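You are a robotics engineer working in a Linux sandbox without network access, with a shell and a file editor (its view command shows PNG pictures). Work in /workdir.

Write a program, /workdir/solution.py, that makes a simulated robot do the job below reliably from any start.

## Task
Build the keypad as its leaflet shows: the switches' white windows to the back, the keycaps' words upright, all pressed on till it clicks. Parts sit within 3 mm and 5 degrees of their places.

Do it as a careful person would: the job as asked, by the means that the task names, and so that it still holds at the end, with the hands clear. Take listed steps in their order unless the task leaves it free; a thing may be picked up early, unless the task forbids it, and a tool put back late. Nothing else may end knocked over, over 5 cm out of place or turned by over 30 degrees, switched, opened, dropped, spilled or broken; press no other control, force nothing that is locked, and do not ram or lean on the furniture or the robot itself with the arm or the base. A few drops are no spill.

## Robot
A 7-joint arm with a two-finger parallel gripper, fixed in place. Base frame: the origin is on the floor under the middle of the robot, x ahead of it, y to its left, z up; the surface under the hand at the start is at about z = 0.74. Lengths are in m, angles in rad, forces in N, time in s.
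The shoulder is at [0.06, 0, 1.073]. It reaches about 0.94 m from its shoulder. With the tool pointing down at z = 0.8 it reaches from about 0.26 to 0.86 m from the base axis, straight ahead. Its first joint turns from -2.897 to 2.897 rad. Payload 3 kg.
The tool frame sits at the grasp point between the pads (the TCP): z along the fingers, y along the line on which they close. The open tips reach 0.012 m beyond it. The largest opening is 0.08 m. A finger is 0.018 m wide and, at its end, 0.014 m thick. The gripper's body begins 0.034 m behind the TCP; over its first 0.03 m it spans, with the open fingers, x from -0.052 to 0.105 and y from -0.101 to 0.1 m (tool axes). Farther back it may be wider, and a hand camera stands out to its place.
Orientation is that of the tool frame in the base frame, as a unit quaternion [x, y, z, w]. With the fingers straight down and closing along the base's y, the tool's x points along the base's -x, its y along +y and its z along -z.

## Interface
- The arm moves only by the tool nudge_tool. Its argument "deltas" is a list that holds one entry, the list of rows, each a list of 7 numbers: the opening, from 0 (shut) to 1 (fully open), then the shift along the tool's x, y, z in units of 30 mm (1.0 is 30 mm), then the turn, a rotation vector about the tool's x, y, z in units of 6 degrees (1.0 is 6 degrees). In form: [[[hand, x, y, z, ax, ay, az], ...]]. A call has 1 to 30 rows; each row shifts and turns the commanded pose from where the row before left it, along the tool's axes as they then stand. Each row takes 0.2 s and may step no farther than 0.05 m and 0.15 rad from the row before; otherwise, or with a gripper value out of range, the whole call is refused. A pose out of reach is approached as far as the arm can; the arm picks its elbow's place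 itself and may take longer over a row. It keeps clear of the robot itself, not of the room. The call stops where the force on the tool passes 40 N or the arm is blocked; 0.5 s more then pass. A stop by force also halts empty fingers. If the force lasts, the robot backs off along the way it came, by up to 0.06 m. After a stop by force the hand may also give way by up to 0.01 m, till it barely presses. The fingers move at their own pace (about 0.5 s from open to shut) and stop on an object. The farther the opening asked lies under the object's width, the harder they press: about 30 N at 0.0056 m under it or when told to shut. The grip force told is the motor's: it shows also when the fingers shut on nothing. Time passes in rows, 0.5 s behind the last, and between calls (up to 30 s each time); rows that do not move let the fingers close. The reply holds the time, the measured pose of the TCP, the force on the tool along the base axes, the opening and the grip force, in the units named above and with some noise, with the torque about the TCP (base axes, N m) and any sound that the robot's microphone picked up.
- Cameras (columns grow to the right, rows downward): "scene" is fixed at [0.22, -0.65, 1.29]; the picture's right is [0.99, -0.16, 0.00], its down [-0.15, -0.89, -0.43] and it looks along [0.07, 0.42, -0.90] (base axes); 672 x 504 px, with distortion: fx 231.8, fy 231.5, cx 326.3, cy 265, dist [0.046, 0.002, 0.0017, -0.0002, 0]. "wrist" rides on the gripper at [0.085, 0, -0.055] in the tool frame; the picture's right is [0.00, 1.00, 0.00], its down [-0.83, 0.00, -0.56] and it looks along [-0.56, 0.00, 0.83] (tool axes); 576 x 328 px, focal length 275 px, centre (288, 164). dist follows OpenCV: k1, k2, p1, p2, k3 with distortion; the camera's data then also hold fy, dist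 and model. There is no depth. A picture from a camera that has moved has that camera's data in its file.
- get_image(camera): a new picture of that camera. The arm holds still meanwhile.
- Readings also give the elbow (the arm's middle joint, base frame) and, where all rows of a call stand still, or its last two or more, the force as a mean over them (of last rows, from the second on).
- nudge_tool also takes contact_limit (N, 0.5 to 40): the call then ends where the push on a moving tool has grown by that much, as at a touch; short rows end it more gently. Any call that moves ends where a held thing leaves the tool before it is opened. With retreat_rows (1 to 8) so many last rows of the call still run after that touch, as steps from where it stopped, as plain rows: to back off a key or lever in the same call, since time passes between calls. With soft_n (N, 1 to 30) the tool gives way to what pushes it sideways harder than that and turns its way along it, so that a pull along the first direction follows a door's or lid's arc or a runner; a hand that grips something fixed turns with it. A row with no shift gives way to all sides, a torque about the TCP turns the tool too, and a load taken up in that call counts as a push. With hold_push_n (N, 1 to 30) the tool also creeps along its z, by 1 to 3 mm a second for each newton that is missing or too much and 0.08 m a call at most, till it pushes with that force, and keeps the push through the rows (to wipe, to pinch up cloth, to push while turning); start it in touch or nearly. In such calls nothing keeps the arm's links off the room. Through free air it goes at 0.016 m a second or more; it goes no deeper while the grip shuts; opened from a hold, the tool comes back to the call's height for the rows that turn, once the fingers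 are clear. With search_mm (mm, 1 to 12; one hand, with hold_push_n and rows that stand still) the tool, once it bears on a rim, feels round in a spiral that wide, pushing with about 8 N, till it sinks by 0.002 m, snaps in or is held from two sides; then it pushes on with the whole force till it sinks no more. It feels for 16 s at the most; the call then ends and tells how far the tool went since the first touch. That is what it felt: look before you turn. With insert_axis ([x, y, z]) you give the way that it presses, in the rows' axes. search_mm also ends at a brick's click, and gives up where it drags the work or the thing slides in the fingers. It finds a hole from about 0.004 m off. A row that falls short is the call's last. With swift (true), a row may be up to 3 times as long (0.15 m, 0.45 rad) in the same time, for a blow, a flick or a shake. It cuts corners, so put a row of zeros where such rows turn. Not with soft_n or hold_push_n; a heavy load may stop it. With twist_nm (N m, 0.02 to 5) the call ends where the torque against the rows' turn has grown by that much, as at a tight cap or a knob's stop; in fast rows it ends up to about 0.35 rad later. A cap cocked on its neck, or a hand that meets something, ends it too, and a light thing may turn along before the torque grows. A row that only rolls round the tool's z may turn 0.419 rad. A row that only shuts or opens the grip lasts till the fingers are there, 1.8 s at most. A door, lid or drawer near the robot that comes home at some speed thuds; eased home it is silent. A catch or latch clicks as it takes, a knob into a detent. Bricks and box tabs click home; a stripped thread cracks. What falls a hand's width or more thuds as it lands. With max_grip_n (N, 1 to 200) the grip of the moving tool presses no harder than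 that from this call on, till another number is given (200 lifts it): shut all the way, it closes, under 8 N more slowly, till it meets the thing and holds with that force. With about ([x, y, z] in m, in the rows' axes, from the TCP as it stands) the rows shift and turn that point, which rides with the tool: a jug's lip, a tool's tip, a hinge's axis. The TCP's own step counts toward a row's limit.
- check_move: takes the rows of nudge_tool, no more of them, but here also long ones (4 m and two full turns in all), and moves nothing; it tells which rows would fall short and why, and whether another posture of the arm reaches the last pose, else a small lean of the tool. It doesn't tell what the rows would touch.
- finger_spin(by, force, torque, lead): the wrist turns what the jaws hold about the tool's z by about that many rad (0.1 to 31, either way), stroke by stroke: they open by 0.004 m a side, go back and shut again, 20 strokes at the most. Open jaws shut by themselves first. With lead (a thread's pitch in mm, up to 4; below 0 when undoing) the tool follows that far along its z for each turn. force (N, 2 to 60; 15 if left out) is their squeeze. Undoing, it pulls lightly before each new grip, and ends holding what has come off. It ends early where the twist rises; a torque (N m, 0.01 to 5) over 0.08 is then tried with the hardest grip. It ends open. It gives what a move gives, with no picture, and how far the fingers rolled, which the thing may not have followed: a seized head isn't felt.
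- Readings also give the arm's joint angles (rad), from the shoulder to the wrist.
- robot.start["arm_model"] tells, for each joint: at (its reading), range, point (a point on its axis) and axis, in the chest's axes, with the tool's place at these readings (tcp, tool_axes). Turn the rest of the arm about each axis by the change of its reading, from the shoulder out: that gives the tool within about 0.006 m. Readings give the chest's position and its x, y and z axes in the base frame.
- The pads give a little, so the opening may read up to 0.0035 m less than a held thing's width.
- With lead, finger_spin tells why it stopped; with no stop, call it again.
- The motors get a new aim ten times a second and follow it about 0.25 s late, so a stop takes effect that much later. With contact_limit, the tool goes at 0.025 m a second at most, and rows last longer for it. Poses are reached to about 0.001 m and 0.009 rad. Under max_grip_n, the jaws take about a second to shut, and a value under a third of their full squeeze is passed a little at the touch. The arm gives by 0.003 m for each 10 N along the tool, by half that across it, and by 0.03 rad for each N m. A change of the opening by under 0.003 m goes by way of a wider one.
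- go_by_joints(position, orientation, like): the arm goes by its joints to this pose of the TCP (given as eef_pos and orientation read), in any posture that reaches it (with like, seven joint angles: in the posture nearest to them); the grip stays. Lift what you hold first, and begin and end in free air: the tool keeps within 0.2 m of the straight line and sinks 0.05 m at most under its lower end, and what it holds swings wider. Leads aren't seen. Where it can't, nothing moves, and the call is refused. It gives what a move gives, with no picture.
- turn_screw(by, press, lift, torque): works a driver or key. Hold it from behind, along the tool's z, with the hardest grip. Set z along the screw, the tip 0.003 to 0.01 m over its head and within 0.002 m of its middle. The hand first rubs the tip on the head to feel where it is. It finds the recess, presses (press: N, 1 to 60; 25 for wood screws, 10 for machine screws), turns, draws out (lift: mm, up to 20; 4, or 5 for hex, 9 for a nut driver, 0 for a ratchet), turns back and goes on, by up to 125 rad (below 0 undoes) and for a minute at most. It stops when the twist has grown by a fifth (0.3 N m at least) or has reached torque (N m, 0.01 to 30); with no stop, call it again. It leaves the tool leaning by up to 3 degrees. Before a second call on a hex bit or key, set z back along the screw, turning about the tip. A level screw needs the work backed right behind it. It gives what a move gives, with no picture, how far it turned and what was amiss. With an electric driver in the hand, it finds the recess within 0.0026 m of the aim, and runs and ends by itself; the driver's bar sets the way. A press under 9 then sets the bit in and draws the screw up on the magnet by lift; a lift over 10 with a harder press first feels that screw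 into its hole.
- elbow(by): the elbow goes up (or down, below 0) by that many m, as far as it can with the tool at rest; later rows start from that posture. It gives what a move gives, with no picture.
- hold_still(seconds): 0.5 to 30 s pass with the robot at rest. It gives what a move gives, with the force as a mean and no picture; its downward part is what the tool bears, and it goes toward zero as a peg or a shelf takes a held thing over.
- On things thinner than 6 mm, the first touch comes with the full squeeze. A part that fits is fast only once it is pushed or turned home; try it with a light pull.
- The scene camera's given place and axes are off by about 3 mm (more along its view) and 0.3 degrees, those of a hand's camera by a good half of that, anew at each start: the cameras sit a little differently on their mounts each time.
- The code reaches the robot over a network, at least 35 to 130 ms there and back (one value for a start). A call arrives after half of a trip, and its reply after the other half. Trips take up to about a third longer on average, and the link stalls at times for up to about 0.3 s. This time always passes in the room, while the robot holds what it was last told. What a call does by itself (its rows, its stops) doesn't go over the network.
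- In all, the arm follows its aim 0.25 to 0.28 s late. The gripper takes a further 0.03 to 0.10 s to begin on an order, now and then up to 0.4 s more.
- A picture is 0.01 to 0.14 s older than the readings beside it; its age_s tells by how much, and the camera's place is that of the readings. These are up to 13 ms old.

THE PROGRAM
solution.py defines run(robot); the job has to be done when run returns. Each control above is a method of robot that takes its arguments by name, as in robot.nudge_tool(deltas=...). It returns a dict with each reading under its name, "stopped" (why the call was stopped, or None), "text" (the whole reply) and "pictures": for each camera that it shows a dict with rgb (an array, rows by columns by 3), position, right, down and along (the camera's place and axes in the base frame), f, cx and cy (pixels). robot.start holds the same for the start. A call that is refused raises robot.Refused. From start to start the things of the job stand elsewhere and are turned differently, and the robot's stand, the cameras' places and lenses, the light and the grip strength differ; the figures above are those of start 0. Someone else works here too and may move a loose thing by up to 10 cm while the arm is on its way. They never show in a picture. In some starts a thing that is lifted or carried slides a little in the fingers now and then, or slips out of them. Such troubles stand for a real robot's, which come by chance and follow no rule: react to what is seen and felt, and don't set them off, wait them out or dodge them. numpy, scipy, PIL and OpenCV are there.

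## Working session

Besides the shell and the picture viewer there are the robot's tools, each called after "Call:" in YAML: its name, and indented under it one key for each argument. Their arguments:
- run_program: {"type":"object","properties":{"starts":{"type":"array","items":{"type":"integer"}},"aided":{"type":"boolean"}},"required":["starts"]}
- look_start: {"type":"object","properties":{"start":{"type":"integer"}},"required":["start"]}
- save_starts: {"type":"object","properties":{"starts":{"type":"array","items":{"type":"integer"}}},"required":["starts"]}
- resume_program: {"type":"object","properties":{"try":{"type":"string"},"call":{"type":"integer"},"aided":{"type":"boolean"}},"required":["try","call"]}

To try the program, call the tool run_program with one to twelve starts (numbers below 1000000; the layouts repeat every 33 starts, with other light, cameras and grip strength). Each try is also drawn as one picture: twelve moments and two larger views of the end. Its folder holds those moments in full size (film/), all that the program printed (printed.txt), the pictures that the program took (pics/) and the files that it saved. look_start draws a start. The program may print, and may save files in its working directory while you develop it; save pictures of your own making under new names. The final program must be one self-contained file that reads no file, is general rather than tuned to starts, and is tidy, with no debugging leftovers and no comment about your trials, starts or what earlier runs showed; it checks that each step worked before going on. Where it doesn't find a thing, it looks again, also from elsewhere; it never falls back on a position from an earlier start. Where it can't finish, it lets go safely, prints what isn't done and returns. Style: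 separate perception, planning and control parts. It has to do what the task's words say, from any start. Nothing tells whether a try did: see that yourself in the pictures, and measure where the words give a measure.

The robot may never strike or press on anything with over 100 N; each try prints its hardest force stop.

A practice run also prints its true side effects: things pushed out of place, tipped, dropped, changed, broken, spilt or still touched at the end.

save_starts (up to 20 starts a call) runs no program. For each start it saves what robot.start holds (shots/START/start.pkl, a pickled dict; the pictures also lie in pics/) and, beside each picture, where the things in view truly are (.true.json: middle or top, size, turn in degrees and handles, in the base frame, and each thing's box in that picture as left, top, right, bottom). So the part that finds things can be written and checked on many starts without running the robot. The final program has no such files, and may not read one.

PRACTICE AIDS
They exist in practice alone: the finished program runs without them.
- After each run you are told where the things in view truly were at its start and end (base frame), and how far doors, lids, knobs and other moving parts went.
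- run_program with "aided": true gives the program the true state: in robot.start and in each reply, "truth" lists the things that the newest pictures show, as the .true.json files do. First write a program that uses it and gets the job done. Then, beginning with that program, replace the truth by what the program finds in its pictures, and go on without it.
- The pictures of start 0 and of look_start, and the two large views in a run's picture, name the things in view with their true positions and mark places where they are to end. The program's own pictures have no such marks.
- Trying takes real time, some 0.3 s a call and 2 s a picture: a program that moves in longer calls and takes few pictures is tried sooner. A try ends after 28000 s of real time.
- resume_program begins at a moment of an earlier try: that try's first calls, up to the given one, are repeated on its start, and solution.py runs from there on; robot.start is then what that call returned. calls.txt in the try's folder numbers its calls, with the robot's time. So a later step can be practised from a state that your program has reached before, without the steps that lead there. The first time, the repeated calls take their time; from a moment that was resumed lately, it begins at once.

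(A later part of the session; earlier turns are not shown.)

Call:
run_program:
  starts: [92,94,95,100,104,106,107,108,109,110]

```text
start 92: the program ran to its end; ended at 2285 s after 1196 calls; force stops 0; side effects: none; picture: runs/070_start92/film.png
truly, at the start (base frame, m): keypad board middle [0.572, 0.472, 0.764], turned 151.0 degrees; switch plate middle [0.681, 0.463, 0.754], turned -45.0 degrees; key switch middle [0.366, 0.568, 0.749], turned 34.0 degrees; red keycap middle [0.698, 0.289, 0.751], turned -48.0 degrees; key switch middle [0.428, 0.61, 0.749], turned 172.0 degrees; green keycap middle [0.527, 0.221, 0.745], turned -43.0 degrees; key switch middle [0.302, 0.505, 0.749], turned 144.0 degrees; yellow keycap middle [0.466, 0.167, 0.745], turned -168.0 degrees; key switch middle [0.437, 0.256, 0.749], turned 131.0 degrees; blue keycap middle [0.51, 0.265, 0.745], turned 52.0 degrees; key switch middle [0.505, 0.553, 0.755], turned 130.0 degrees; white keycap middle [0.683, 0.092, 0.745], turned -16.0 degrees; key switch middle [0.506, 0.185, 0.749], turned 101.0 degrees; purple keycap middle [0.825, 0.303, 0.745], turned 114.0 degrees; key switch middle [0.656, 0.222, 0.755], turned -58.0 degrees; orange keycap middle [0.564, 0.202, 0.745], turned -59.0 degrees
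truly, at the end (base frame, m): keypad board middle [0.542, 0.322, 0.769], turned -46.0 degrees; switch plate middle [0.541, 0.322, 0.764], turned -46.0 degrees; red keycap middle [0.492, 0.35, 0.779], turned -46.0 degrees; green keycap middle [0.507, 0.334, 0.779], turned -45.0 degrees; yellow keycap middle [0.523, 0.318, 0.779], turned -46.0 degrees; blue keycap middle [0.538, 0.303, 0.779], turned -46.0 degrees; white keycap middle [0.523, 0.364, 0.779], turned -45.0 degrees; purple keycap middle [0.538, 0.349, 0.779], turned -45.0 degrees; orange keycap middle [0.553, 0.333, 0.779], turned -46.0 degrees; knurled knob middle [0.585, 0.3, 0.779], turned 13.0 degrees; knurled knob middle [0.562, 0.278, 0.779], turned 34.0 degrees; keypad base middle [0.541, 0.322, 0.756], turned -46.0 degrees; plate rest middle [0.72, 0.443, 0.747], turned -42.0 degrees; switch rack middle [0.463, 0.506, 0.746], turned -45.0 degrees; keycap board middle [0.721, 0.211, 0.743], turned -45.0 degrees; keypad leaflet middle [0.835, 0.573, 0.873], turned -43.0 degrees
Trouble: the fingers met something beside the board.
Trouble: the arm was stopped on its way.
Trouble: the arm was stopped on its way.
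Trouble: the fingers met something beside the plate.
Trouble: the fingers met something beside the plate.
Trouble: the arm was stopped on its way.
The keypad is built.

start 94: the program ran to its end; ended at 1902 s after 990 calls; force stops 0; side effects: none; picture: runs/070_start94/film.png
truly, at the start (base frame, m): keypad board middle [0.696, -0.056, 0.764], turned -146.0 degrees; switch plate middle [0.752, -0.13, 0.754], turned -79.0 degrees; key switch middle [0.4, -0.18, 0.749], turned -177.0 degrees; red keycap middle [0.757, -0.36, 0.745], turned 180.0 degrees; key switch middle [0.468, -0.275, 0.749], turned -45.0 degrees; green keycap middle [0.405, -0.334, 0.745], turned 151.0 degrees; key switch middle [0.778, 0.07, 0.755], turned -104.0 degrees; yellow keycap middle [0.465, -0.157, 0.745], turned -19.0 degrees; key switch middle [0.691, 0.14, 0.749], turned 56.0 degrees; blue keycap middle [0.774, -0.286, 0.745], turned 7.0 degrees; key switch middle [0.385, -0.081, 0.749], turned -131.0 degrees; white keycap middle [0.468, -0.328, 0.745], turned -5.0 degrees; key switch middle [0.476, -0.046, 0.749], turned 153.0 degrees; purple keycap middle [0.66, -0.33, 0.751], turned 170.0 degrees; key switch middle [0.642, 0.178, 0.749], turned -94.0 degrees; orange keycap middle [0.735, -0.285, 0.745], turned 89.0 degrees
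truly, at the end (base frame, m): keypad board middle [0.561, -0.155, 0.769], turned -91.0 degrees; switch plate middle [0.561, -0.154, 0.764], turned -91.0 degrees; red keycap middle [0.545, -0.1, 0.779], turned -91.0 degrees; green keycap middle [0.545, -0.122, 0.779], turned -90.0 degrees; yellow keycap middle [0.545, -0.144, 0.779], turned -91.0 degrees; blue keycap middle [0.545, -0.166, 0.779], turned -91.0 degrees; white keycap middle [0.577, -0.111, 0.779], turned -90.0 degrees; purple keycap middle [0.577, -0.133, 0.779], turned -90.0 degrees; orange keycap middle [0.577, -0.155, 0.779], turned -91.0 degrees; knurled knob middle [0.577, -0.201, 0.779], turned 44.0 degrees; knurled knob middle [0.545, -0.201, 0.779], turned -16.0 degrees; keypad base middle [0.561, -0.154, 0.756], turned -91.0 degrees; plate rest middle [0.708, -0.139, 0.747], turned -79.0 degrees; keycap board middle [0.627, -0.347, 0.743], turned -90.0 degrees; switch rack middle [0.69, 0.032, 0.746], turned -89.0 degrees; keypad leaflet middle [0.912, -0.155, 0.873], turned -90.0 degrees
Trouble: the arm was stopped on its way.
The keypad is built.

start 95: the program ran to its end; ended at 2165 s after 1114 calls; force stops 0; side effects: none; picture: runs/070_start95/film.png
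truly, at the start (base frame, m): keypad board middle [0.586, 0.076, 0.751], turned -6.0 degrees; switch plate middle [0.769, -0.213, 0.754], turned -91.0 degrees; key switch middle [0.476, -0.348, 0.749], turned -38.0 degrees; red keycap middle [0.486, -0.154, 0.745], turned -80.0 degrees; key switch middle [0.675, 0.015, 0.754], turned 0.0 degrees; green keycap middle [0.657, -0.346, 0.751], turned 130.0 degrees; key switch middle [0.55, -0.03, 0.754], turned -101.0 degrees; yellow keycap middle [0.714, -0.379, 0.749], turned 37.0 degrees; key switch middle [0.431, -0.17, 0.749], turned 19.0 degrees; blue keycap middle [0.388, -0.365, 0.745], turned 160.0 degrees; key switch middle [0.653, -0.092, 0.749], turned -77.0 degrees; white keycap middle [0.515, -0.334, 0.745], turned 44.0 degrees; key switch middle [0.63, -0.005, 0.755], turned 64.0 degrees; purple keycap middle [0.539, -0.418, 0.75], turned 154.0 degrees; key switch middle [0.742, -0.052, 0.755], turned -109.0 degrees; orange keycap middle [0.43, -0.249, 0.745], turned 44.0 degrees
truly, at the end (base frame, m): keypad board middle [0.56, -0.204, 0.769], turned -91.0 degrees; switch plate middle [0.56, -0.204, 0.764], turned -90.0 degrees; red keycap middle [0.544, -0.15, 0.779], turned -90.0 degrees; green keycap middle [0.544, -0.172, 0.779], turned -90.0 degrees; yellow keycap middle [0.544, -0.194, 0.779], turned -90.0 degrees; blue keycap middle [0.544, -0.216, 0.779], turned -90.0 degrees; white keycap middle [0.576, -0.161, 0.779], turned -90.0 degrees; purple keycap middle [0.576, -0.183, 0.779], turned -90.0 degrees; orange keycap middle [0.576, -0.205, 0.779], turned -90.0 degrees; knurled knob middle [0.576, -0.251, 0.779], turned -71.0 degrees; knurled knob middle [0.544, -0.25, 0.779], turned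 -48.0 degrees; keypad base middle [0.56, -0.204, 0.756], turned -90.0 degrees; plate rest middle [0.71, -0.208, 0.747], turned -91.0 degrees; switch rack middle [0.634, -0.02, 0.746], turned -90.0 degrees; keycap board middle [0.626, -0.397, 0.743], turned -86.0 degrees; keypad leaflet middle [0.921, -0.247, 0.873], turned -90.0 degrees
Trouble: the fingers met something beside the switch.
The keypad is built.

start 100: the program ran to its end; ended at 2346 s after 1245 calls; force stops 0; side effects: none; picture: runs/070_start100/film.png
truly, at the start (base frame, m): keypad board middle [0.365, -0.584, 0.764], turned -135.0 degrees; switch plate middle [0.428, -0.646, 0.754], turned -135.0 degrees; key switch middle [0.151, -0.459, 0.749], turned -43.0 degrees; red keycap middle [0.083, -0.682, 0.751], turned 36.0 degrees; key switch middle [0.213, -0.586, 0.749], turned 56.0 degrees; green keycap middle [0.302, -0.357, 0.745], turned 96.0 degrees; key switch middle [0.529, -0.501, 0.755], turned 160.0 degrees; yellow keycap middle [0.014, -0.585, 0.745], turned -165.0 degrees; key switch middle [0.195, -0.404, 0.749], turned 105.0 degrees; blue keycap middle [0.326, -0.764, 0.745], turned 178.0 degrees; key switch middle [0.227, -0.365, 0.749], turned 52.0 degrees; white keycap middle [0.286, -0.74, 0.745], turned 122.0 degrees; key switch middle [0.387, -0.201, 0.749], turned -57.0 degrees; purple keycap middle [0.266, -0.393, 0.745], turned -42.0 degrees; key switch middle [0.546, -0.536, 0.749], turned -89.0 degrees; orange keycap middle [0.148, -0.662, 0.751], turned 148.0 degrees
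truly, at the end (base frame, m): keypad board middle [0.288, -0.506, 0.769], turned -136.0 degrees; switch plate middle [0.288, -0.506, 0.764], turned -136.0 degrees; red keycap middle [0.316, -0.457, 0.779], turned -136.0 degrees; green keycap middle [0.3, -0.473, 0.779], turned -136.0 degrees; yellow keycap middle [0.284, -0.488, 0.779], turned -136.0 degrees; blue keycap middle [0.268, -0.503, 0.779], turned -136.0 degrees; white keycap middle [0.33, -0.488, 0.779], turned -136.0 degrees; purple keycap middle [0.314, -0.503, 0.779], turned -136.0 degrees; orange keycap middle [0.298, -0.518, 0.779], turned -137.0 degrees; knurled knob middle [0.244, -0.527, 0.779], turned 14.0 degrees; knurled knob middle [0.266, -0.55, 0.779], turned 57.0 degrees; keypad base middle [0.288, -0.506, 0.756], turned -136.0 degrees; plate rest middle [0.396, -0.615, 0.747], turned -135.0 degrees; switch rack middle [0.459, -0.425, 0.746], turned -135.0 degrees; keycap board middle [0.18, -0.682, 0.743], turned -135.0 degrees; keypad leaflet middle [0.536, -0.752, 0.873], turned -136.0 degrees
Trouble: the fingers do not hold the blue keycap as they should.
Trouble: no blue keycap is to be seen.
Trouble: no blue keycap is to be seen.
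The keypad is built.

start 104: the program ran to its end; ended at 2035 s after 1051 calls; force stops 0; side effects: none; picture: runs/070_start104/film.png
truly, at the start (base frame, m): keypad board middle [0.58, 0.617, 0.759], turned -42.0 degrees; switch plate middle [0.694, 0.489, 0.754], turned -43.0 degrees; key switch middle [0.505, 0.301, 0.749], turned -16.0 degrees; red keycap middle [0.836, 0.388, 0.745], turned -109.0 degrees; key switch middle [0.301, 0.514, 0.749], turned 72.0 degrees; green keycap middle [0.727, 0.209, 0.751], turned 3.0 degrees; key switch middle [0.452, 0.469, 0.755], turned -108.0 degrees; yellow keycap middle [0.565, 0.148, 0.745], turned 1.0 degrees; key switch middle [0.453, 0.277, 0.749], turned 176.0 degrees; blue keycap middle [0.595, 0.183, 0.745], turned 106.0 degrees; key switch middle [0.375, 0.576, 0.749], turned 173.0 degrees; white keycap middle [0.564, 0.255, 0.745], turned 97.0 degrees; key switch middle [0.417, 0.315, 0.749], turned -74.0 degrees; purple keycap middle [0.853, 0.336, 0.745], turned -110.0 degrees; key switch middle [0.593, 0.521, 0.748], turned -117.0 degrees; orange keycap middle [0.633, 0.241, 0.748], turned 143.0 degrees
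truly, at the end (base frame, m): keypad board middle [0.578, 0.359, 0.769], turned -46.0 degrees; switch plate middle [0.577, 0.359, 0.764], turned -46.0 degrees; red keycap middle [0.528, 0.386, 0.779], turned -46.0 degrees; green keycap middle [0.544, 0.37, 0.779], turned -45.0 degrees; yellow keycap middle [0.559, 0.355, 0.779], turned -46.0 degrees; blue keycap middle [0.574, 0.339, 0.779], turned -46.0 degrees; white keycap middle [0.559, 0.401, 0.779], turned -46.0 degrees; purple keycap middle [0.574, 0.385, 0.779], turned -46.0 degrees; orange keycap middle [0.59, 0.369, 0.779], turned -46.0 degrees; knurled knob middle [0.598, 0.314, 0.779], turned 16.0 degrees; knurled knob middle [0.621, 0.337, 0.779], turned 148.0 degrees; keypad base middle [0.577, 0.359, 0.756], turned -46.0 degrees; plate rest middle [0.665, 0.455, 0.747], turned -43.0 degrees; switch rack middle [0.517, 0.55, 0.746], turned -42.0 degrees; keycap board middle [0.753, 0.251, 0.743], turned -45.0 degrees; keypad leaflet middle [0.821, 0.601, 0.873], turned -44.0 degrees
Trouble: the fingers do not hold the yellow keycap as they should.
The keypad is built.

start 106: the program ran to its end; ended at 1920 s after 998 calls; force stops 0; side effects: none; picture: runs/070_start106/film.png
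truly, at the start (base frame, m): keypad board middle [0.57, 0.464, 0.763], turned -51.0 degrees; switch plate middle [0.681, 0.463, 0.754], turned -45.0 degrees; key switch middle [0.65, 0.286, 0.748], turned 42.0 degrees; red keycap middle [0.793, 0.348, 0.745], turned 141.0 degrees; key switch middle [0.522, 0.632, 0.749], turned 34.0 degrees; green keycap middle [0.7, 0.194, 0.751], turned -107.0 degrees; key switch middle [0.489, 0.576, 0.755], turned 145.0 degrees; yellow keycap middle [0.545, 0.212, 0.745], turned -129.0 degrees; key switch middle [0.41, 0.655, 0.749], turned -95.0 degrees; blue keycap middle [0.766, 0.199, 0.751], turned 100.0 degrees; key switch middle [0.458, 0.22, 0.749], turned 98.0 degrees; white keycap middle [0.81, 0.296, 0.745], turned 83.0 degrees; key switch middle [0.465, 0.296, 0.749], turned 113.0 degrees; purple keycap middle [0.834, 0.25, 0.745], turned -81.0 degrees; key switch middle [0.356, 0.313, 0.749], turned 124.0 degrees; orange keycap middle [0.365, 0.267, 0.745], turned -174.0 degrees
truly, at the end (base frame, m): keypad board middle [0.541, 0.323, 0.769], turned -46.0 degrees; switch plate middle [0.541, 0.323, 0.764], turned -46.0 degrees; red keycap middle [0.491, 0.35, 0.779], turned -46.0 degrees; green keycap middle [0.507, 0.334, 0.779], turned -46.0 degrees; yellow keycap middle [0.522, 0.319, 0.779], turned -46.0 degrees; blue keycap middle [0.537, 0.303, 0.779], turned -46.0 degrees; white keycap middle [0.522, 0.365, 0.779], turned -46.0 degrees; purple keycap middle [0.537, 0.349, 0.779], turned -46.0 degrees; orange keycap middle [0.553, 0.333, 0.779], turned -46.0 degrees; knurled knob middle [0.584, 0.301, 0.779], turned 36.0 degrees; knurled knob middle [0.561, 0.279, 0.779], turned -39.0 degrees;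 keypad base middle [0.541, 0.323, 0.756], turned -46.0 degrees; plate rest middle [0.651, 0.431, 0.747], turned -45.0 degrees; switch rack middle [0.463, 0.506, 0.746], turned -45.0 degrees; keycap board middle [0.705, 0.211, 0.743], turned -50.0 degrees; keypad leaflet middle [0.798, 0.579, 0.873], turned -45.0 degrees
Trouble: the arm was stopped on its way.
Trouble: the fingers do not hold the switch as they should.
The keypad is built.

start 107: the program ran to its end; ended at 2052 s after 1025 calls; force stops 0; side effects: none; picture: runs/070_start107/film.png
truly, at the start (base frame, m): keypad board middle [0.593, 0.393, 0.764], turned 133.0 degrees; switch plate middle [0.7, 0.414, 0.754], turned -45.0 degrees; key switch middle [0.347, 0.446, 0.749], turned 88.0 degrees; red keycap middle [0.616, -0.05, 0.745], turned -168.0 degrees; key switch middle [0.439, 0.287, 0.749], turned 11.0 degrees; green keycap middle [0.511, 0.159, 0.745], turned 152.0 degrees; key switch middle [0.601, 0.136, 0.749], turned 87.0 degrees; yellow keycap middle [0.764, 0.135, 0.751], turned 47.0 degrees; key switch middle [0.358, 0.219, 0.749], turned 6.0 degrees; blue keycap middle [0.779, 0.33, 0.745], turned 153.0 degrees; key switch middle [0.599, 0.559, 0.749], turned -31.0 degrees; white keycap middle [0.631, 0.086, 0.745], turned -99.0 degrees; key switch middle [0.357, 0.368, 0.749], turned -104.0 degrees; purple keycap middle [0.571, 0.167, 0.745], turned 158.0 degrees; key switch middle [0.382, 0.329, 0.749], turned 173.0 degrees; orange keycap middle [0.682, 0.151, 0.751], turned 161.0 degrees
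truly, at the end (base frame, m): keypad board middle [0.578, 0.288, 0.769], turned -46.0 degrees; switch plate middle [0.577, 0.288, 0.764], turned -46.0 degrees; red keycap middle [0.528, 0.316, 0.779], turned -46.0 degrees; green keycap middle [0.544, 0.3, 0.779], turned -46.0 degrees; yellow keycap middle [0.559, 0.284, 0.779], turned -47.0 degrees; blue keycap middle [0.574, 0.268, 0.779], turned -47.0 degrees; white keycap middle [0.559, 0.33, 0.779], turned -46.0 degrees; purple keycap middle [0.574, 0.314, 0.779], turned -46.0 degrees; orange keycap middle [0.589, 0.298, 0.779], turned -46.0 degrees; knurled knob middle [0.598, 0.244, 0.779], turned 26.0 degrees; knurled knob middle [0.621, 0.266, 0.779], turned -152.0 degrees; keypad base middle [0.577, 0.288, 0.756], turned -46.0 degrees; plate rest middle [0.67, 0.382, 0.747], turned -45.0 degrees; switch rack middle [0.482, 0.456, 0.746], turned -45.0 degrees; keycap board middle [0.753, 0.18, 0.743], turned -45.0 degrees; keypad leaflet middle [0.825, 0.527, 0.873], turned -43.0 degrees
Trouble: the arm was stopped on its way.
Trouble: the arm was stopped on its way.
Trouble: the arm was stopped on its way.
The keypad is built.

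start 108: the program ran to its end; ended at 1635 s after 873 calls; force stops 0; side effects: none; picture: runs/070_start108/film.png
truly, at the start (base frame, m): keypad board middle [0.748, -0.208, 0.765], turned 143.0 degrees; switch plate middle [0.809, -0.154, 0.754], turned -90.0 degrees; key switch middle [0.532, -0.232, 0.749], turned -101.0 degrees; red keycap middle [0.5, -0.054, 0.745], turned 106.0 degrees; key switch middle [0.724, 0.154, 0.749], turned -35.0 degrees; green keycap middle [0.738, -0.341, 0.751], turned -160.0 degrees; key switch middle [0.532, 0.11, 0.749], turned -71.0 degrees; yellow keycap middle [0.606, -0.412, 0.751], turned -135.0 degrees; key switch middle [0.583, 0.136, 0.749], turned -55.0 degrees; blue keycap middle [0.423, -0.276, 0.745], turned -152.0 degrees; key switch middle [0.83, 0.011, 0.749], turned 105.0 degrees; white keycap middle [0.441, -0.398, 0.745], turned 131.0 degrees; key switch middle [0.616, -0.014, 0.755], turned -173.0 degrees; purple keycap middle [0.541, -0.359, 0.745], turned -77.0 degrees; key switch middle [0.788, -0.01, 0.755], turned 49.0 degrees; orange keycap middle [0.643, -0.263, 0.745], turned -147.0 degrees
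truly, at the end (base frame, m): keypad board middle [0.613, -0.156, 0.769], turned -91.0 degrees; switch plate middle [0.612, -0.155, 0.764], turned -91.0 degrees; red keycap middle [0.597, -0.101, 0.779], turned -91.0 degrees; green keycap middle [0.597, -0.123, 0.779], turned -91.0 degrees; yellow keycap middle [0.596, -0.145, 0.779], turned -91.0 degrees; blue keycap middle [0.596, -0.167, 0.779], turned -91.0 degrees; white keycap middle [0.629, -0.113, 0.779], turned -91.0 degrees; purple keycap middle [0.629, -0.135, 0.779], turned -91.0 degrees; orange keycap middle [0.628, -0.157, 0.779], turned -92.0 degrees; knurled knob middle [0.628, -0.202, 0.779], turned -152.0 degrees; knurled knob middle [0.596, -0.201, 0.779], turned 60.0 degrees; keypad base middle [0.612, -0.155, 0.756], turned -91.0 degrees; plate rest middle [0.749, -0.152, 0.747], turned -90.0 degrees; switch rack middle [0.685, 0.03, 0.746], turned -90.0 degrees; keycap board middle [0.66, -0.355, 0.743], turned -90.0 degrees; keypad leaflet middle [0.954, -0.189, 0.873], turned -90.0 degrees
The keypad is built.

start 109: the program ran to its end; ended at 2061 s after 1084 calls; force stops 0; side effects: none; picture: runs/070_start109/film.png
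truly, at the start (base frame, m): keypad board middle [0.631, 0.382, 0.764], turned 116.0 degrees; switch plate middle [0.716, 0.428, 0.754], turned -45.0 degrees; key switch middle [0.687, 0.26, 0.749], turned 37.0 degrees; red keycap middle [0.776, 0.271, 0.751], turned -48.0 degrees; key switch middle [0.292, 0.389, 0.749], turned 169.0 degrees; green keycap middle [0.53, 0.141, 0.745], turned -122.0 degrees; key switch middle [0.378, 0.505, 0.749], turned 13.0 degrees; yellow keycap middle [0.525, 0.201, 0.745], turned 167.0 degrees; key switch middle [0.319, 0.443, 0.749], turned -120.0 degrees; blue keycap middle [0.598, 0.127, 0.745], turned -26.0 degrees; key switch middle [0.303, 0.336, 0.749], turned -64.0 degrees; white keycap middle [0.48, 0.262, 0.745], turned 2.0 degrees; key switch middle [0.44, 0.428, 0.754], turned -97.0 degrees; purple keycap middle [0.827, 0.281, 0.745], turned 86.0 degrees; key switch middle [0.657, 0.217, 0.749], turned -49.0 degrees; orange keycap middle [0.649, 0.547, 0.745], turned 121.0 degrees
truly, at the end (base frame, m): keypad board middle [0.578, 0.29, 0.769], turned -47.0 degrees; switch plate middle [0.578, 0.29, 0.764], turned -47.0 degrees; red keycap middle [0.529, 0.318, 0.779], turned -47.0 degrees; green keycap middle [0.544, 0.302, 0.779], turned -47.0 degrees; yellow keycap middle [0.559, 0.286, 0.779], turned -49.0 degrees; blue keycap middle [0.574, 0.27, 0.779], turned -47.0 degrees; white keycap middle [0.56, 0.332, 0.779], turned -47.0 degrees; purple keycap middle [0.575, 0.316, 0.779], turned -47.0 degrees; orange keycap middle [0.59, 0.3, 0.779], turned -47.0 degrees; knurled knob middle [0.621, 0.267, 0.779], turned -5.0 degrees; knurled knob middle [0.598, 0.246, 0.779], turned -74.0 degrees; keypad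 base middle [0.578, 0.29, 0.756], turned -47.0 degrees; plate rest middle [0.686, 0.396, 0.747], turned -45.0 degrees; switch rack middle [0.495, 0.481, 0.746], turned -39.0 degrees; keycap board middle [0.753, 0.18, 0.743], turned -45.0 degrees; keypad leaflet middle [0.833, 0.544, 0.873], turned -45.0 degrees
Trouble: the fingers met something beside the switch.
The keypad is built.

start 110: the program ran to its end; ended at 1776 s after 968 calls; force stops 0; side effects: none; picture: runs/070_start110/film.png
truly, at the start (base frame, m): keypad board middle [0.68, 0.048, 0.751], turned -159.0 degrees; switch plate middle [0.759, -0.254, 0.754], turned -90.0 degrees; key switch middle [0.788, -0.111, 0.749], turned -9.0 degrees; red keycap middle [0.562, -0.46, 0.751], turned -74.0 degrees; key switch middle [0.466, -0.244, 0.749], turned 131.0 degrees; green keycap middle [0.397, -0.349, 0.745], turned 15.0 degrees; key switch middle [0.385, -0.215, 0.749], turned 93.0 degrees; yellow keycap middle [0.35, -0.312, 0.745], turned 169.0 degrees; key switch middle [0.655, -0.142, 0.749], turned -2.0 degrees; blue keycap middle [0.751, -0.5, 0.745], turned -63.0 degrees; key switch middle [0.784, -0.047, 0.749], turned -164.0 degrees; white keycap middle [0.657, -0.48, 0.751], turned -69.0 degrees; key switch middle [0.599, -0.148, 0.749], turned -172.0 degrees; purple keycap middle [0.713, -0.478, 0.745], turned 9.0 degrees; key switch middle [0.474, -0.184, 0.749], turned 38.0 degrees; orange keycap middle [0.683, -0.521, 0.751], turned 104.0 degrees
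truly, at the end (base frame, m): keypad board middle [0.562, -0.254, 0.769], turned -91.0 degrees; switch plate middle [0.562, -0.254, 0.764], turned -92.0 degrees; key switch middle [0.547, -0.2, 0.768], turned -91.0 degrees; red keycap middle [0.547, -0.2, 0.779], turned -92.0 degrees; green keycap middle [0.546, -0.222, 0.779], turned -91.0 degrees; key switch middle [0.578, -0.256, 0.768], turned -91.0 degrees; yellow keycap middle [0.546, -0.244, 0.779], turned -92.0 degrees; key switch middle [0.579, -0.212, 0.768], turned -92.0 degrees; blue keycap middle [0.545, -0.266, 0.779], turned -92.0 degrees; key switch middle [0.578, -0.234, 0.768], turned -91.0 degrees; white keycap middle [0.579, -0.212, 0.779], turned -91.0 degrees; purple keycap middle [0.578, -0.234, 0.779], turned -92.0 degrees; orange keycap middle [0.578, -0.256, 0.779], turned -92.0 degrees; knurled knob middle [0.545, -0.3, 0.779], turned -16.0 degrees; knurled knob middle [0.577, -0.3, 0.779], turned 72.0 degrees; keypad base middle [0.562, -0.254, 0.756], turned -91.0 degrees
Trouble: the switch is no longer as it was seen.
The keypad is built.
```

```bash
cd /workdir; cp -r src bak/src_070; for r in runs/070_*; do echo == $r; grep -E "stopped .*|MISHAP|FORCE|HEARD [^s]" $r/log.txt | grep -v "touch\|contact" | cut -c1-200 | head -14; done
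```

```text
== runs/070_start100
[ 107  197s p31]    stopped stopped in row 10: the force on the tool changed by as much as was asked; the commanded pose now lies on the r [0.043, -0.451, 0.7558] [-0.1, 0.4, 0.4]
[ 108  198s p31]    stopped stopped in row 3: the force on the tool changed by as much as was asked; the commanded pose now lies on the ro [0.0444, -0.4514, 0.7562] [0.4, 0.1, 0.8]
[ 183  327s p48]    stopped stopped in row 9: the force on the tool changed by as much as was asked; the commanded pose now lies on the ro [0.0966, -0.5248, 0.7584] [0.7, 0.2, -0.1]
[ 184  328s p48]    stopped stopped in row 4: the force on the tool changed by as much as was asked; the commanded pose now lies on the ro [0.0964, -0.525, 0.7584] [0.1, -0.4, -0.6]
[ 427  750s p88]    FORCE [0.2612, -0.5071, 0.7788] [0.2, 2.9, 8.9]
[ 436  770s p90]    stopped stopped in row 8: the force on the tool changed by as much as was asked; the commanded pose now lies on the ro [0.2675, -0.5015, 0.7906] [-0.9, 0.1, 0.8]
[ 437  771s p90]    stopped stopped in row 4: the force on the tool changed by as much as was asked; the commanded pose now lies on the ro [0.2673, -0.5013, 0.7897] [0.0, 0.0, 0.0]
[ 438  773s p90]    FORCE [0.2673, -0.5014, 0.7895] [-2.0, 2.8, 9.7]
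[ 571 1038s p119] MISHAP the fingers do not hold the blue keycap as they should [0.328, -0.7653, 0.7553] w 0.0005 q [-1.606, 1.286, 0.592, 1.086, -0.867, 0.663, -2.724]
[ 646 1187s p153] MISHAP no blue keycap is to be seen [0.283, -0.7141, 0.8127] w 0.08 q [-1.108, 0.967, -0.225, 1.276, 0.236, 0.92, 1.426]
[ 685 1273s p164]    HEARD thud [0.1115, -0.5434, 1.1097]
[ 745 1394s p193] MISHAP no blue keycap is to be seen [0.297, -0.3512, 0.8194] w 0.0795 q [-1.337, 0.204, 0.318, 2.637, -0.211, 0.319, -1.379]
[ 922 1751s p245]    stopped stopped in row 8: the force on the tool changed by as much as was asked; the commanded pose now lies on the ro [0.2831, -0.4865, 0.7977] [-1.1, 0.4, -0.4]
[ 923 1753s p245]    stopped stopped in row 4: the force on the tool changed by as much as was asked; the commanded pose now lies on the ro [0.2831, -0.4865, 0.7973] [-0.4, 0.7, 1.3]
== runs/070_start104
[  42   95s p17]    stopped stopped in row 10: the force on the tool changed by as much as was asked; the commanded pose now lies on the r [0.3189, 0.3329, 0.7656] [-0.2, 0.4, 1.3]
[  43   96s p17]    stopped stopped in row 3: the force on the tool changed by as much as was asked; the commanded pose now lies on the ro [0.3189, 0.3329, 0.7656] [-0.1, -0.3, 0.6]
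[ 195  404s p53]    stopped stopped in row 9: the force on the tool changed by as much as was asked; the commanded pose now lies on the ro [0.3589, 0.4052, 0.758] [-0.5, -0.5, -0.6]
[ 196  406s p53]    stopped stopped in row 3: the force on the tool changed by as much as was asked; the commanded pose now lies on the ro [0.359, 0.4053, 0.7579] [-0.3, 0.3, 0.2]
[ 214  447s p56]    stopped stopped in row 10: the force on the tool changed by as much as was asked; the commanded pose now lies on the r [0.3507, 0.4067, 0.7581] [-0.7, -0.6, -0.1]
[ 215  449s p56]    stopped stopped in row 3: the force on the tool changed by as much as was asked; the commanded pose now lies on the ro [0.3506, 0.4068, 0.7581] [-0.7, 0.6, 1.2]
[ 485  944s p104]    stopped stopped in row 10: the force on the tool changed by as much as was asked; the commanded pose now lies on the r [0.3541, 0.3898, 0.7571] [0.4, 0.1, -0.2]
[ 486  945s p104]    stopped stopped in row 3: the force on the tool changed by as much as was asked; the commanded pose now lies on the ro [0.3547, 0.3912, 0.7568] [-0.6, -0.9, 0.9]
[ 665 1291s p137]    stopped stopped in row 9: the force on the tool changed by as much as was asked; the commanded pose now lies on the ro [0.5435, 0.1763, 0.7543] [-0.2, 0.1, 0.6]
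[ 666 1292s p137]    stopped stopped in row 3: the force on the tool changed by as much as was asked; the commanded pose now lies on the ro [0.5434, 0.1766, 0.7543] [0.0, -0.7, 0.5]
[ 697 1349s p141]    stopped stopped in row 9: the force on the tool changed by as much as was asked; the commanded pose now lies on the ro [0.5438, 0.176, 0.7544] [0.2, 0.3, -0.2]
[ 698 1351s p141]    stopped stopped in row 3: the force on the tool changed by as much as was asked; the commanded pose now lies on the ro [0.5438, 0.176, 0.7544] [0.8, -0.6, 0.6]
[ 712 1380s p144] MISHAP the fingers do not hold the yellow keycap as they should [0.5426, 0.176, 0.7794] w 0.0 q [0.525, 0.473, -0.148, 2.321, 0.194, 0.358, 0.993]
[ 713 1381s p144]    stopped stopped in row 1: the held thing left the tool; the commanded pose is now the measured one [0.5428, 0.1762, 0.7794] [-0.1, -0.4, -0.2]
== runs/070_start106
[ 154  289s p45]    stopped stopped in row 17: the held thing left the tool; the commanded pose is now the measured one [0.254, 0.4829, 0.77] [0.3, 0.6, -0.6]
[ 154  289s p45] MISHAP the arm was stopped on its way [0.254, 0.4829, 0.77] w 0.0002 q [1.578, 0.538, -0.295, 2.293, -2.093, 0.524, -0.272]
[ 190  375s p58] MISHAP the fingers do not hold the switch as they should [0.5272, 0.6362, 0.762] w 0.0 q [1.012, 1.278, -0.159, 0.815, 0.178, 1.054, 0.297]
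[ 226  455s p71]    stopped stopped in row 10: the force on the tool changed by as much as was asked; the commanded pose now lies on the r [0.2511, 0.4808, 0.762] [0.1, 0.5, 1.5]
[ 227  456s p71]    stopped stopped in row 3: the force on the tool changed by as much as was asked; the commanded pose now lies on the ro [0.251, 0.4804, 0.762] [-0.3, 0.1, 0.7]
[ 243  487s p74]    stopped stopped in row 9: the force on the tool changed by as much as was asked; the commanded pose now lies on the ro [0.2524, 0.4856, 0.7556] [-0.3, 0.5, 0.3]
[ 327  650s p89]    stopped stopped in row 9: the force on the tool changed by as much as was asked; the commanded pose now lies on the ro [0.2293, 0.48, 0.7555] [-0.8, -0.5, 0.7]
[ 626 1218s p144]    stopped stopped in row 10: the force on the tool changed by as much as was asked; the commanded pose now lies on the r [0.2322, 0.4814, 0.7541] [0.5, 0.5, 0.2]
[ 732 1409s p162]    stopped stopped in row 9: the force on the tool changed by as much as was asked; the commanded pose now lies on the ro [0.5219, 0.3183, 0.7974] [0.5, 0.0, 0.8]
[ 733 1410s p162]    stopped stopped in row 3: the force on the tool changed by as much as was asked; the commanded pose now lies on the ro [0.5219, 0.3184, 0.7974] [0.2, 0.4, -0.2]
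[ 734 1412s p162]    FORCE [0.5224, 0.3186, 0.7973] [-3.3, -2.4, 8.6]
[ 765 1482s p168]    stopped stopped in row 10: the force on the tool changed by as much as was asked; the commanded pose now lies on the r [0.2334, 0.4835, 0.7549] [-0.1, -0.4, 0.4]
[ 766 1483s p168]    stopped stopped in row 3: the force on the tool changed by as much as was asked; the commanded pose now lies on the ro [0.2331, 0.4835, 0.7549] [-0.1, 0.1, -0.1]
[ 801 1550s p175]    stopped stopped in row 9: the force on the tool changed by as much as was asked; the commanded pose now lies on the ro [0.507, 0.3347, 0.7981] [0.2, -0.7, -0.2]
== runs/070_start107
[ 161  308s p45]    stopped stopped in row 10: the force on the tool changed by as much as was asked; the commanded pose now lies on the r [0.5018, 0.2315, 0.7592] [-0.2, 0.2, 1.0]
[ 162  309s p45]    stopped stopped in row 4: the force on the tool changed by as much as was asked; the commanded pose now lies on the ro [0.5009, 0.2316, 0.7592] [1.0, -0.4, -0.3]
[ 273  509s p67]    stopped stopped in row 7: the held thing left the tool; the commanded pose is now the measured one [0.5786, 0.3063, 0.7928] [-0.2, 0.3, 0.5]
[ 273  509s p67] MISHAP the arm was stopped on its way [0.5786, 0.3063, 0.7928] w 0.0 q [-0.028, 0.707, 0.559, 1.969, -0.604, 0.641, -1.433]
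[ 449  888s p117]    stopped stopped in row 21: the held thing left the tool; the commanded pose is now the measured one [0.5654, 0.1622, 0.8193] [0.3, -0.3, 0.1]
[ 449  888s p117] MISHAP the arm was stopped on its way [0.5654, 0.1622, 0.8193] w 0.0001 q [0.202, 0.403, 0.087, 2.264, 0.248, 0.508, 0.122]
[ 508 1016s p133]    stopped stopped in row 9: the force on the tool changed by as much as was asked; the commanded pose now lies on the ro [0.4688, 0.2462, 0.756] [-0.8, 0.4, 1.9]
[ 617 1223s p152]    FORCE [0.5721, 0.313, 0.7883] [-4.1, -0.9, 8.9]
[ 672 1341s p165]    stopped stopped in row 9: the force on the tool changed by as much as was asked; the commanded pose now lies on the ro [0.5864, 0.0635, 0.7543] [0.6, 0.4, 1.0]
[ 673 1342s p165]    stopped stopped in row 3: the force on the tool changed by as much as was asked; the commanded pose now lies on the ro [0.5864, 0.0634, 0.7543] [0.3, 0.1, 0.6]
[ 740 1476s p178]    stopped stopped in row 9: the force on the tool changed by as much as was asked; the commanded pose now lies on the ro [0.5581, 0.2826, 0.7973] [0.7, 0.1, 0.6]
[ 741 1477s p178]    stopped stopped in row 3: the force on the tool changed by as much as was asked; the commanded pose now lies on the ro [0.5584, 0.2827, 0.7973] [0.2, 0.4, 0.1]
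[ 786 1563s p186]    stopped stopped in row 9: the force on the tool changed by as much as was asked; the commanded pose now lies on the ro [0.5444, 0.2998, 0.7972] [-1.3, 0.6, 0.0]
[ 787 1564s p186]    stopped stopped in row 3: the force on the tool changed by as much as was asked; the commanded pose now lies on the ro [0.5443, 0.2998, 0.7972] [-0.3, -0.1, 1.4]
== runs/070_start108
[  94  190s p30]    stopped stopped in row 9: the force on the tool changed by as much as was asked; the commanded pose now lies on the ro [0.8303, -0.1571, 0.7696] [0.1, -0.4, 0.3]
[  95  191s p30]    stopped stopped in row 3: the force on the tool changed by as much as was asked; the commanded pose now lies on the ro [0.8308, -0.1563, 0.7695] [-0.9, 0.1, 1.6]
[ 336  611s p77]    stopped stopped in row 10: the force on the tool changed by as much as was asked; the commanded pose now lies on the r [0.5047, -0.2596, 0.7601] [0.3, -0.4, 0.3]
[ 337  612s p77]    stopped stopped in row 3: the force on the tool changed by as much as was asked; the commanded pose now lies on the ro [0.5045, -0.2598, 0.7601] [-0.7, 0.5, 0.2]
[ 387  708s p86]    stopped stopped in row 9: the force on the tool changed by as much as was asked; the commanded pose now lies on the ro [0.5056, -0.2598, 0.758] [-0.1, 0.0, -0.5]
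[ 388  710s p86]    stopped stopped in row 4: the force on the tool changed by as much as was asked; the commanded pose now lies on the ro [0.506, -0.2601, 0.758] [-0.7, 0.6, -0.9]
[ 432  798s p95]    stopped stopped in row 9: the force on the tool changed by as much as was asked; the commanded pose now lies on the ro [0.5169, -0.2444, 0.7549] [-0.2, -0.8, -0.8]
[ 433  800s p95]    stopped stopped in row 2: the force on the tool changed by as much as was asked; the commanded pose now lies on the ro [0.5169, -0.2446, 0.7549] [-0.8, -0.1, 0.9]
[ 595 1113s p125]    stopped stopped in row 10: the force on the tool changed by as much as was asked; the commanded pose now lies on the r [0.4579, -0.335, 0.7552] [0.6, -1.3, -0.3]
[ 596 1114s p125]    stopped stopped in row 4: the force on the tool changed by as much as was asked; the commanded pose now lies on the ro [0.4581, -0.3349, 0.7552] [0.2, -0.1, 0.1]
[ 626 1173s p129]    stopped stopped in row 10: the force on the tool changed by as much as was asked; the commanded pose now lies on the r [0.4577, -0.3342, 0.7543] [-0.6, 0.2, 0.1]
[ 627 1174s p129]    stopped stopped in row 3: the force on the tool changed by as much as was asked; the commanded pose now lies on the ro [0.459, -0.335, 0.7547] [0.2, 0.2, 0.1]
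[ 663 1241s p135]    stopped stopped in row 9: the force on the tool changed by as much as was asked; the commanded pose now lies on the ro [0.5945, -0.1453, 0.7973] [0.5, 0.3, 0.7]
[ 664 1242s p135]    stopped stopped in row 4: the force on the tool changed by as much as was asked; the commanded pose now lies on the ro [0.5944, -0.1453, 0.7973] [0.1, -0.2, 0.9]
== runs/070_start109
[ 384  686s p81]    stopped stopped in row 12: the force on the tool changed by as much as was asked; the commanded pose now lies on the r [0.4392, 0.428, 0.7643] [0.2, 0.2, 0.9]
[ 385  687s p81]    stopped stopped in row 4: the force on the tool changed by as much as was asked; the commanded pose now lies on the ro [0.4391, 0.428, 0.7643] [0.0, -0.5, 0.6]
[ 385  687s p81] MISHAP the fingers met something beside the switch [0.4391, 0.428, 0.7643] w 0.0227 q [0.7, 0.611, 0.129, 2.114, -0.155, 0.408, -0.503]
[ 419  771s p94]    stopped stopped in row 10: the force on the tool changed by as much as was asked; the commanded pose now lies on the r [0.5748, 0.0095, 0.7603] [-0.1, 0.0, 0.5]
[ 420  772s p94]    stopped stopped in row 3: the force on the tool changed by as much as was asked; the commanded pose now lies on the ro [0.5751, 0.0107, 0.7601] [-0.2, -0.5, 0.9]
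[ 469  873s p103]    stopped stopped in row 10: the force on the tool changed by as much as was asked; the commanded pose now lies on the r [0.574, 0.0105, 0.7556] [0.7, 0.1, -0.4]
[ 470  874s p103]    stopped stopped in row 3: the force on the tool changed by as much as was asked; the commanded pose now lies on the ro [0.5741, 0.0107, 0.7557] [0.0, -0.4, 0.5]
[ 520  978s p113]    stopped stopped in row 9: the force on the tool changed by as much as was asked; the commanded pose now lies on the ro [0.5711, 0.0103, 0.7559] [-1.0, -0.2, 0.3]
[ 521  980s p113]    stopped stopped in row 3: the force on the tool changed by as much as was asked; the commanded pose now lies on the ro [0.5715, 0.0103, 0.7559] [0.1, -0.1, 0.3]
[ 667 1249s p138]    stopped stopped in row 10: the force on the tool changed by as much as was asked; the commanded pose now lies on the r [0.5563, 0.2829, 0.7976] [0.6, -0.3, -0.2]
[ 668 1251s p138]    stopped stopped in row 5: the force on the tool changed by as much as was asked; the commanded pose now lies on the ro [0.5572, 0.2815, 0.7974] [-0.4, -0.3, -0.5]
[ 669 1253s p138]    FORCE [0.5575, 0.2818, 0.7973] [-3.7, -2.8, 11.1]
[ 733 1384s p148]    stopped stopped in row 9: the force on the tool changed by as much as was asked; the commanded pose now lies on the ro [0.5763, 0.0746, 0.7545] [0.3, -0.1, -0.7]
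[ 734 1386s p148]    stopped stopped in row 3: the force on the tool changed by as much as was asked; the commanded pose now lies on the ro [0.5758, 0.0741, 0.7546] [-0.4, 0.1, -0.1]
== runs/070_start110
[ 158  289s p45] MISHAP the switch is no longer as it was seen [0.7863, -0.1084, 0.7875] w 0.0219 q [-0.34, 0.976, 0.26, 1.339, -0.286, 0.867, 0.138]
[ 276  507s p70]    stopped stopped in row 10: the force on the tool changed by as much as was asked; the commanded pose now lies on the r [0.3516, -0.4339, 0.7597] [0.1, -0.2, 0.5]
[ 277  508s p70]    stopped stopped in row 4: the force on the tool changed by as much as was asked; the commanded pose now lies on the ro [0.3512, -0.4355, 0.7596] [0.0, -0.7, 0.9]
[ 400  704s p86]    FORCE [0.5435, -0.2535, 0.7791] [-1.8, 2.3, 9.1]
[ 409  723s p88]    stopped stopped in row 7: the force on the tool changed by as much as was asked; the commanded pose now lies on the ro [0.5441, -0.2445, 0.7899] [0.6, 0.5, 0.9]
[ 410  724s p88]    stopped stopped in row 3: the force on the tool changed by as much as was asked; the commanded pose now lies on the ro [0.5433, -0.245, 0.7897] [-0.3, 0.1, 0.4]
[ 411  727s p88]    FORCE [0.5434, -0.245, 0.7895] [-3.5, 2.3, 9.1]
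[ 508  911s p105]    stopped stopped in row 10: the force on the tool changed by as much as was asked; the commanded pose now lies on the r [0.3483, -0.4355, 0.7544] [0.5, 0.1, 0.0]
[ 564 1014s p114]    stopped stopped in row 9: the force on the tool changed by as much as was asked; the commanded pose now lies on the ro [0.5767, 0.0776, 0.7541] [-1.6, 0.0, 1.2]
[ 739 1355s p145]    stopped stopped in row 8: the force on the tool changed by as much as was asked; the commanded pose now lies on the ro [0.5453, -0.2439, 0.7974] [0.3, 0.2, -0.2]
[ 740 1357s p145]    stopped stopped in row 4: the force on the tool changed by as much as was asked; the commanded pose now lies on the ro [0.5447, -0.2444, 0.7973] [0.1, 0.6, 0.5]
[ 782 1442s p153]    stopped stopped in row 10: the force on the tool changed by as much as was asked; the commanded pose now lies on the r [0.548, -0.2213, 0.7972] [0.9, 0.3, 0.7]
[ 783 1443s p153]    stopped stopped in row 3: the force on the tool changed by as much as was asked; the commanded pose now lies on the ro [0.5481, -0.2213, 0.7972] [0.7, 0.6, 0.0]
[ 784 1445s p153]    FORCE [0.5484, -0.2214, 0.797] [-2.2, 1.4, 9.1]
== runs/070_start92
[  39   82s p17]    stopped stopped in row 12: the force on the tool changed by as much as was asked; the commanded pose now lies on the r [0.5707, 0.4723, 0.7671] [-0.2, 0.0, -0.1]
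[  40   84s p17]    stopped stopped in row 3: the force on the tool changed by as much as was asked; the commanded pose now lies on the ro [0.5708, 0.4721, 0.7671] [0.3, -1.2, 0.0]
[  40   84s p17] MISHAP the fingers met something beside the board [0.5708, 0.4721, 0.7671] w 0.0654 q [0.553, 0.888, 0.229, 1.566, -0.318, 0.71, -1.707]
[  74  158s p28]    stopped stopped in row 18: the held thing left the tool; the commanded pose is now the measured one [0.5209, 0.3328, 0.8485] [0.3, 0.0, -0.9]
[  74  158s p28] MISHAP the arm was stopped on its way [0.5209, 0.3328, 0.8485] w 0.0 q [0.475, 0.408, 0.148, 2.159, -0.131, 0.578, -0.08]
[ 168  329s p52]    stopped stopped in row 7: the held thing left the tool; the commanded pose is now the measured one [0.5889, 0.3543, 0.8465] [2.8, 0.7, 2.9]
[ 168  329s p52] MISHAP the arm was stopped on its way [0.5889, 0.3543, 0.8465] w 0.0 q [0.932, 0.597, -0.361, 1.885, 0.325, 0.696, 1.166]
[ 192  380s p61]    stopped stopped in row 5: the force on the tool changed by as much as was asked; the commanded pose now lies on the ro [0.5974, 0.3825, 0.7691] [-0.4, -1.3, 0.8]
[ 193  381s p61]    stopped stopped in row 3: the force on the tool changed by as much as was asked; the commanded pose now lies on the ro [0.5973, 0.3827, 0.7689] [-0.2, 0.2, 1.0]
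[ 201  403s p63]    stopped stopped in row 5: the force on the tool changed by as much as was asked; the commanded pose now lies on the ro [0.6127, 0.3645, 0.769] [-0.1, 0.3, 0.7]
[ 202  404s p63]    stopped stopped in row 2: the force on the tool changed by as much as was asked; the commanded pose now lies on the ro [0.613, 0.3645, 0.7689] [-0.3, -0.4, 0.8]
[ 210  426s p65]    stopped stopped in row 9: the force on the tool changed by as much as was asked; the commanded pose now lies on the ro [0.6078, 0.3392, 0.7636] [-0.5, 0.9, 0.7]
[ 211  428s p65]    stopped stopped in row 4: the force on the tool changed by as much as was asked; the commanded pose now lies on the ro [0.6069, 0.338, 0.7634] [-0.5, -0.7, 0.3]
[ 221  449s p68]    stopped stopped in row 12: the force on the tool changed by as much as was asked; the commanded pose now lies on the r [0.6329, 0.3548, 0.7633] [-0.3, 0.0, 0.3]
== runs/070_start94
[ 286  507s p66]    stopped stopped in row 7: the force on the tool changed by as much as was asked; the commanded pose now lies on the ro [0.5773, -0.1343, 0.7898] [-0.1, 1.1, 0.6]
[ 287  508s p66]    stopped stopped in row 3: the force on the tool changed by as much as was asked; the commanded pose now lies on the ro [0.5765, -0.1333, 0.7897] [-0.2, -0.3, 1.0]
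[ 288  510s p66]    FORCE [0.5766, -0.1334, 0.7895] [-4.6, 0.2, 9.7]
[ 308  559s p72]    stopped stopped in row 4: the held thing left the tool; the commanded pose is now the measured one [0.5086, -0.1864, 0.8176] [-0.4, 0.4, 0.4]
[ 308  559s p72] MISHAP the arm was stopped on its way [0.5086, -0.1864, 0.8176] w 0.0007 q [0.18, 0.37, -0.515, 2.417, 0.426, 0.442, 0.869]
[ 350  664s p85]    stopped stopped in row 9: the force on the tool changed by as much as was asked; the commanded pose now lies on the ro [0.5451, 0.1508, 0.7569] [0.5, -0.3, 0.4]
[ 438  827s p100]    stopped stopped in row 9: the force on the tool changed by as much as was asked; the commanded pose now lies on the ro [0.5464, 0.1603, 0.7612] [0.3, -0.2, -0.7]
[ 439  828s p100]    stopped stopped in row 4: the force on the tool changed by as much as was asked; the commanded pose now lies on the ro [0.5463, 0.1602, 0.7611] [0.3, 0.7, -0.1]
[ 586 1119s p127]    stopped stopped in row 9: the force on the tool changed by as much as was asked; the commanded pose now lies on the ro [0.4852, -0.29, 0.7542] [0.3, 0.0, 0.1]
[ 587 1120s p127]    stopped stopped in row 3: the force on the tool changed by as much as was asked; the commanded pose now lies on the ro [0.4843, -0.2906, 0.7542] [-1.3, 0.7, 0.5]
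[ 658 1247s p139]    stopped stopped in row 9: the force on the tool changed by as much as was asked; the commanded pose now lies on the ro [0.5447, -0.1451, 0.7975] [-0.5, 0.3, 0.3]
[ 659 1248s p139]    stopped stopped in row 4: the force on the tool changed by as much as was asked; the commanded pose now lies on the ro [0.5445, -0.1452, 0.7974] [-0.4, 0.7, 0.6]
[ 660 1250s p139]    FORCE [0.5448, -0.145, 0.7973] [0.4, 0.6, 10.4]
[ 694 1328s p145]    stopped stopped in row 9: the force on the tool changed by as much as was asked; the commanded pose now lies on the ro [0.4255, -0.3354, 0.7549] [0.1, -0.1, 0.3]
== runs/070_start95
[ 116  247s p33]    stopped stopped in row 9: the force on the tool changed by as much as was asked; the commanded pose now lies on the ro [0.7913, -0.2157, 0.7695] [0.2, 1.2, 1.1]
[ 117  248s p33]    stopped stopped in row 4: the force on the tool changed by as much as was asked; the commanded pose now lies on the ro [0.7911, -0.2171, 0.7695] [-0.1, 0.0, 0.0]
[ 249  473s p62]    stopped stopped in row 10: the force on the tool changed by as much as was asked; the commanded pose now lies on the r [0.5507, -0.0347, 0.7656] [0.5, -0.5, 0.3]
[ 250  474s p62]    stopped stopped in row 4: the force on the tool changed by as much as was asked; the commanded pose now lies on the ro [0.5508, -0.0348, 0.7656] [0.9, 0.5, -0.1]
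[ 250  474s p62] MISHAP the fingers met something beside the switch [0.5508, -0.0348, 0.7656] w 0.0228 q [-0.869, 0.621, 0.642, 2.365, -0.497, 0.332, -1.26]
[ 289  562s p75]    stopped stopped in row 9: the force on the tool changed by as much as was asked; the commanded pose now lies on the ro [0.5608, 0.1296, 0.7565] [0.2, -0.1, 1.3]
[ 290  563s p75]    stopped stopped in row 3: the force on the tool changed by as much as was asked; the commanded pose now lies on the ro [0.5597, 0.1289, 0.7564] [0.0, 0.0, -0.4]
[ 340  659s p84]    stopped stopped in row 12: the force on the tool changed by as much as was asked; the commanded pose now lies on the r [0.5487, -0.036, 0.7638] [-0.5, 0.6, -0.1]
[ 348  674s p84]    stopped stopped in row 10: the force on the tool changed by as much as was asked; the commanded pose now lies on the r [0.5569, 0.1325, 0.7585] [0.5, -0.6, 0.9]
[ 349  676s p84]    stopped stopped in row 4: the force on the tool changed by as much as was asked; the commanded pose now lies on the ro [0.5567, 0.1311, 0.7581] [0.6, 0.6, 0.6]
[ 365  718s p87]    stopped stopped in row 9: the force on the tool changed by as much as was asked; the commanded pose now lies on the ro [0.5549, 0.1195, 0.7568] [-0.4, -0.2, 0.8]
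[ 366  719s p87]    stopped stopped in row 2: the force on the tool changed by as much as was asked; the commanded pose now lies on the ro [0.555, 0.1193, 0.7568] [0.0, 0.3, -0.3]
[ 414  819s p96]    stopped stopped in row 10: the force on the tool changed by as much as was asked; the commanded pose now lies on the r [0.5594, 0.1248, 0.76] [-1.3, 0.4, 0.0]
[ 415  821s p96]    stopped stopped in row 4: the force on the tool changed by as much as was asked; the commanded pose now lies on the ro [0.5601, 0.1247, 0.76] [0.2, -0.3, 0.3]
```

```bash
cd /workdir; for r in runs/070_*; do echo == $r; awk '/STEP back knob/{f=1} f' $r/log.txt | grep -E "HEARD|PRESSED" | awk '{printf "%s ", ($0 ~ /HEARD/) ? "SNAP" : "p"} END{print ""}';  awk '/STEP back knob/{f=1} f' $r/log.txt | grep seated | tail -9 | sed 's/.*seated//; s/ov.*//' | tr '\n' ' ' | sed 's/keycap//g'; echo; done
```

```text
== runs/070_start100
SNAP p p p p p p p p p 
 orange  1.6   purple  1.6   white  0.6   blue  0.1   yellow  0.2   green  0.2   red  0.3   front knob 0.0   back knob 0.1  
== runs/070_start104
SNAP p p p p p p p p p 
 orange  0.3   purple  0.4   white  0.2   blue  0.1   yellow  0.5   green  0.4   red  0.3   front knob 0.4   back knob 0.0  
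== runs/070_start106
SNAP p p p p p p p p p 
 orange  0.2   purple  0.2   white  0.5   blue  0.0   yellow  0.7   green  0.5   red  0.4   front knob 0.2   back knob 0.3  
== runs/070_start107
SNAP p p p p p p p p p 
 orange  0.1   purple  0.8   white  0.6   blue  0.2   yellow  0.7   green  0.6   red  0.3   front knob 0.4   back knob 0.2  
== runs/070_start108
SNAP p p p p p p p p p 
 orange  0.5   purple  0.1   white  0.2   blue  0.2   yellow  0.4   green  0.2   red  0.1   front knob 0.1   back knob 0.1  
== runs/070_start109
SNAP p p p p p p p p p 
 orange  0.3   purple  0.5   white  0.8   blue  0.1   yellow  0.5   green  0.7   red  0.2   front knob 0.5   back knob 0.0  
== runs/070_start110
SNAP p p p p p p p p p 
 orange  0.4   purple  0.8   white  0.5   blue  0.2   yellow  0.7   green  0.4   red  0.1   front knob 0.1   back knob 0.4  
== runs/070_start92
SNAP p p p p p p p p p 
 orange  0.4   purple  0.0   white  0.3   blue  0.0   yellow  0.3   green  0.6   red  0.1   front knob 0.2   back knob 0.1  
== runs/070_start94
SNAP p p p p p p p p p 
 orange  0.4   purple  0.4   white  0.1   blue  0.1   yellow  0.2   green  0.1   red  0.1   front knob 0.0   back knob 0.0  
== runs/070_start95
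SNAP p p p p p p p p p 
 orange  0.0   purple  0.1   white  0.2   blue  0.2   yellow  0.4   green  0.7   red  0.3   front knob 0.3   back knob 0.3  
```

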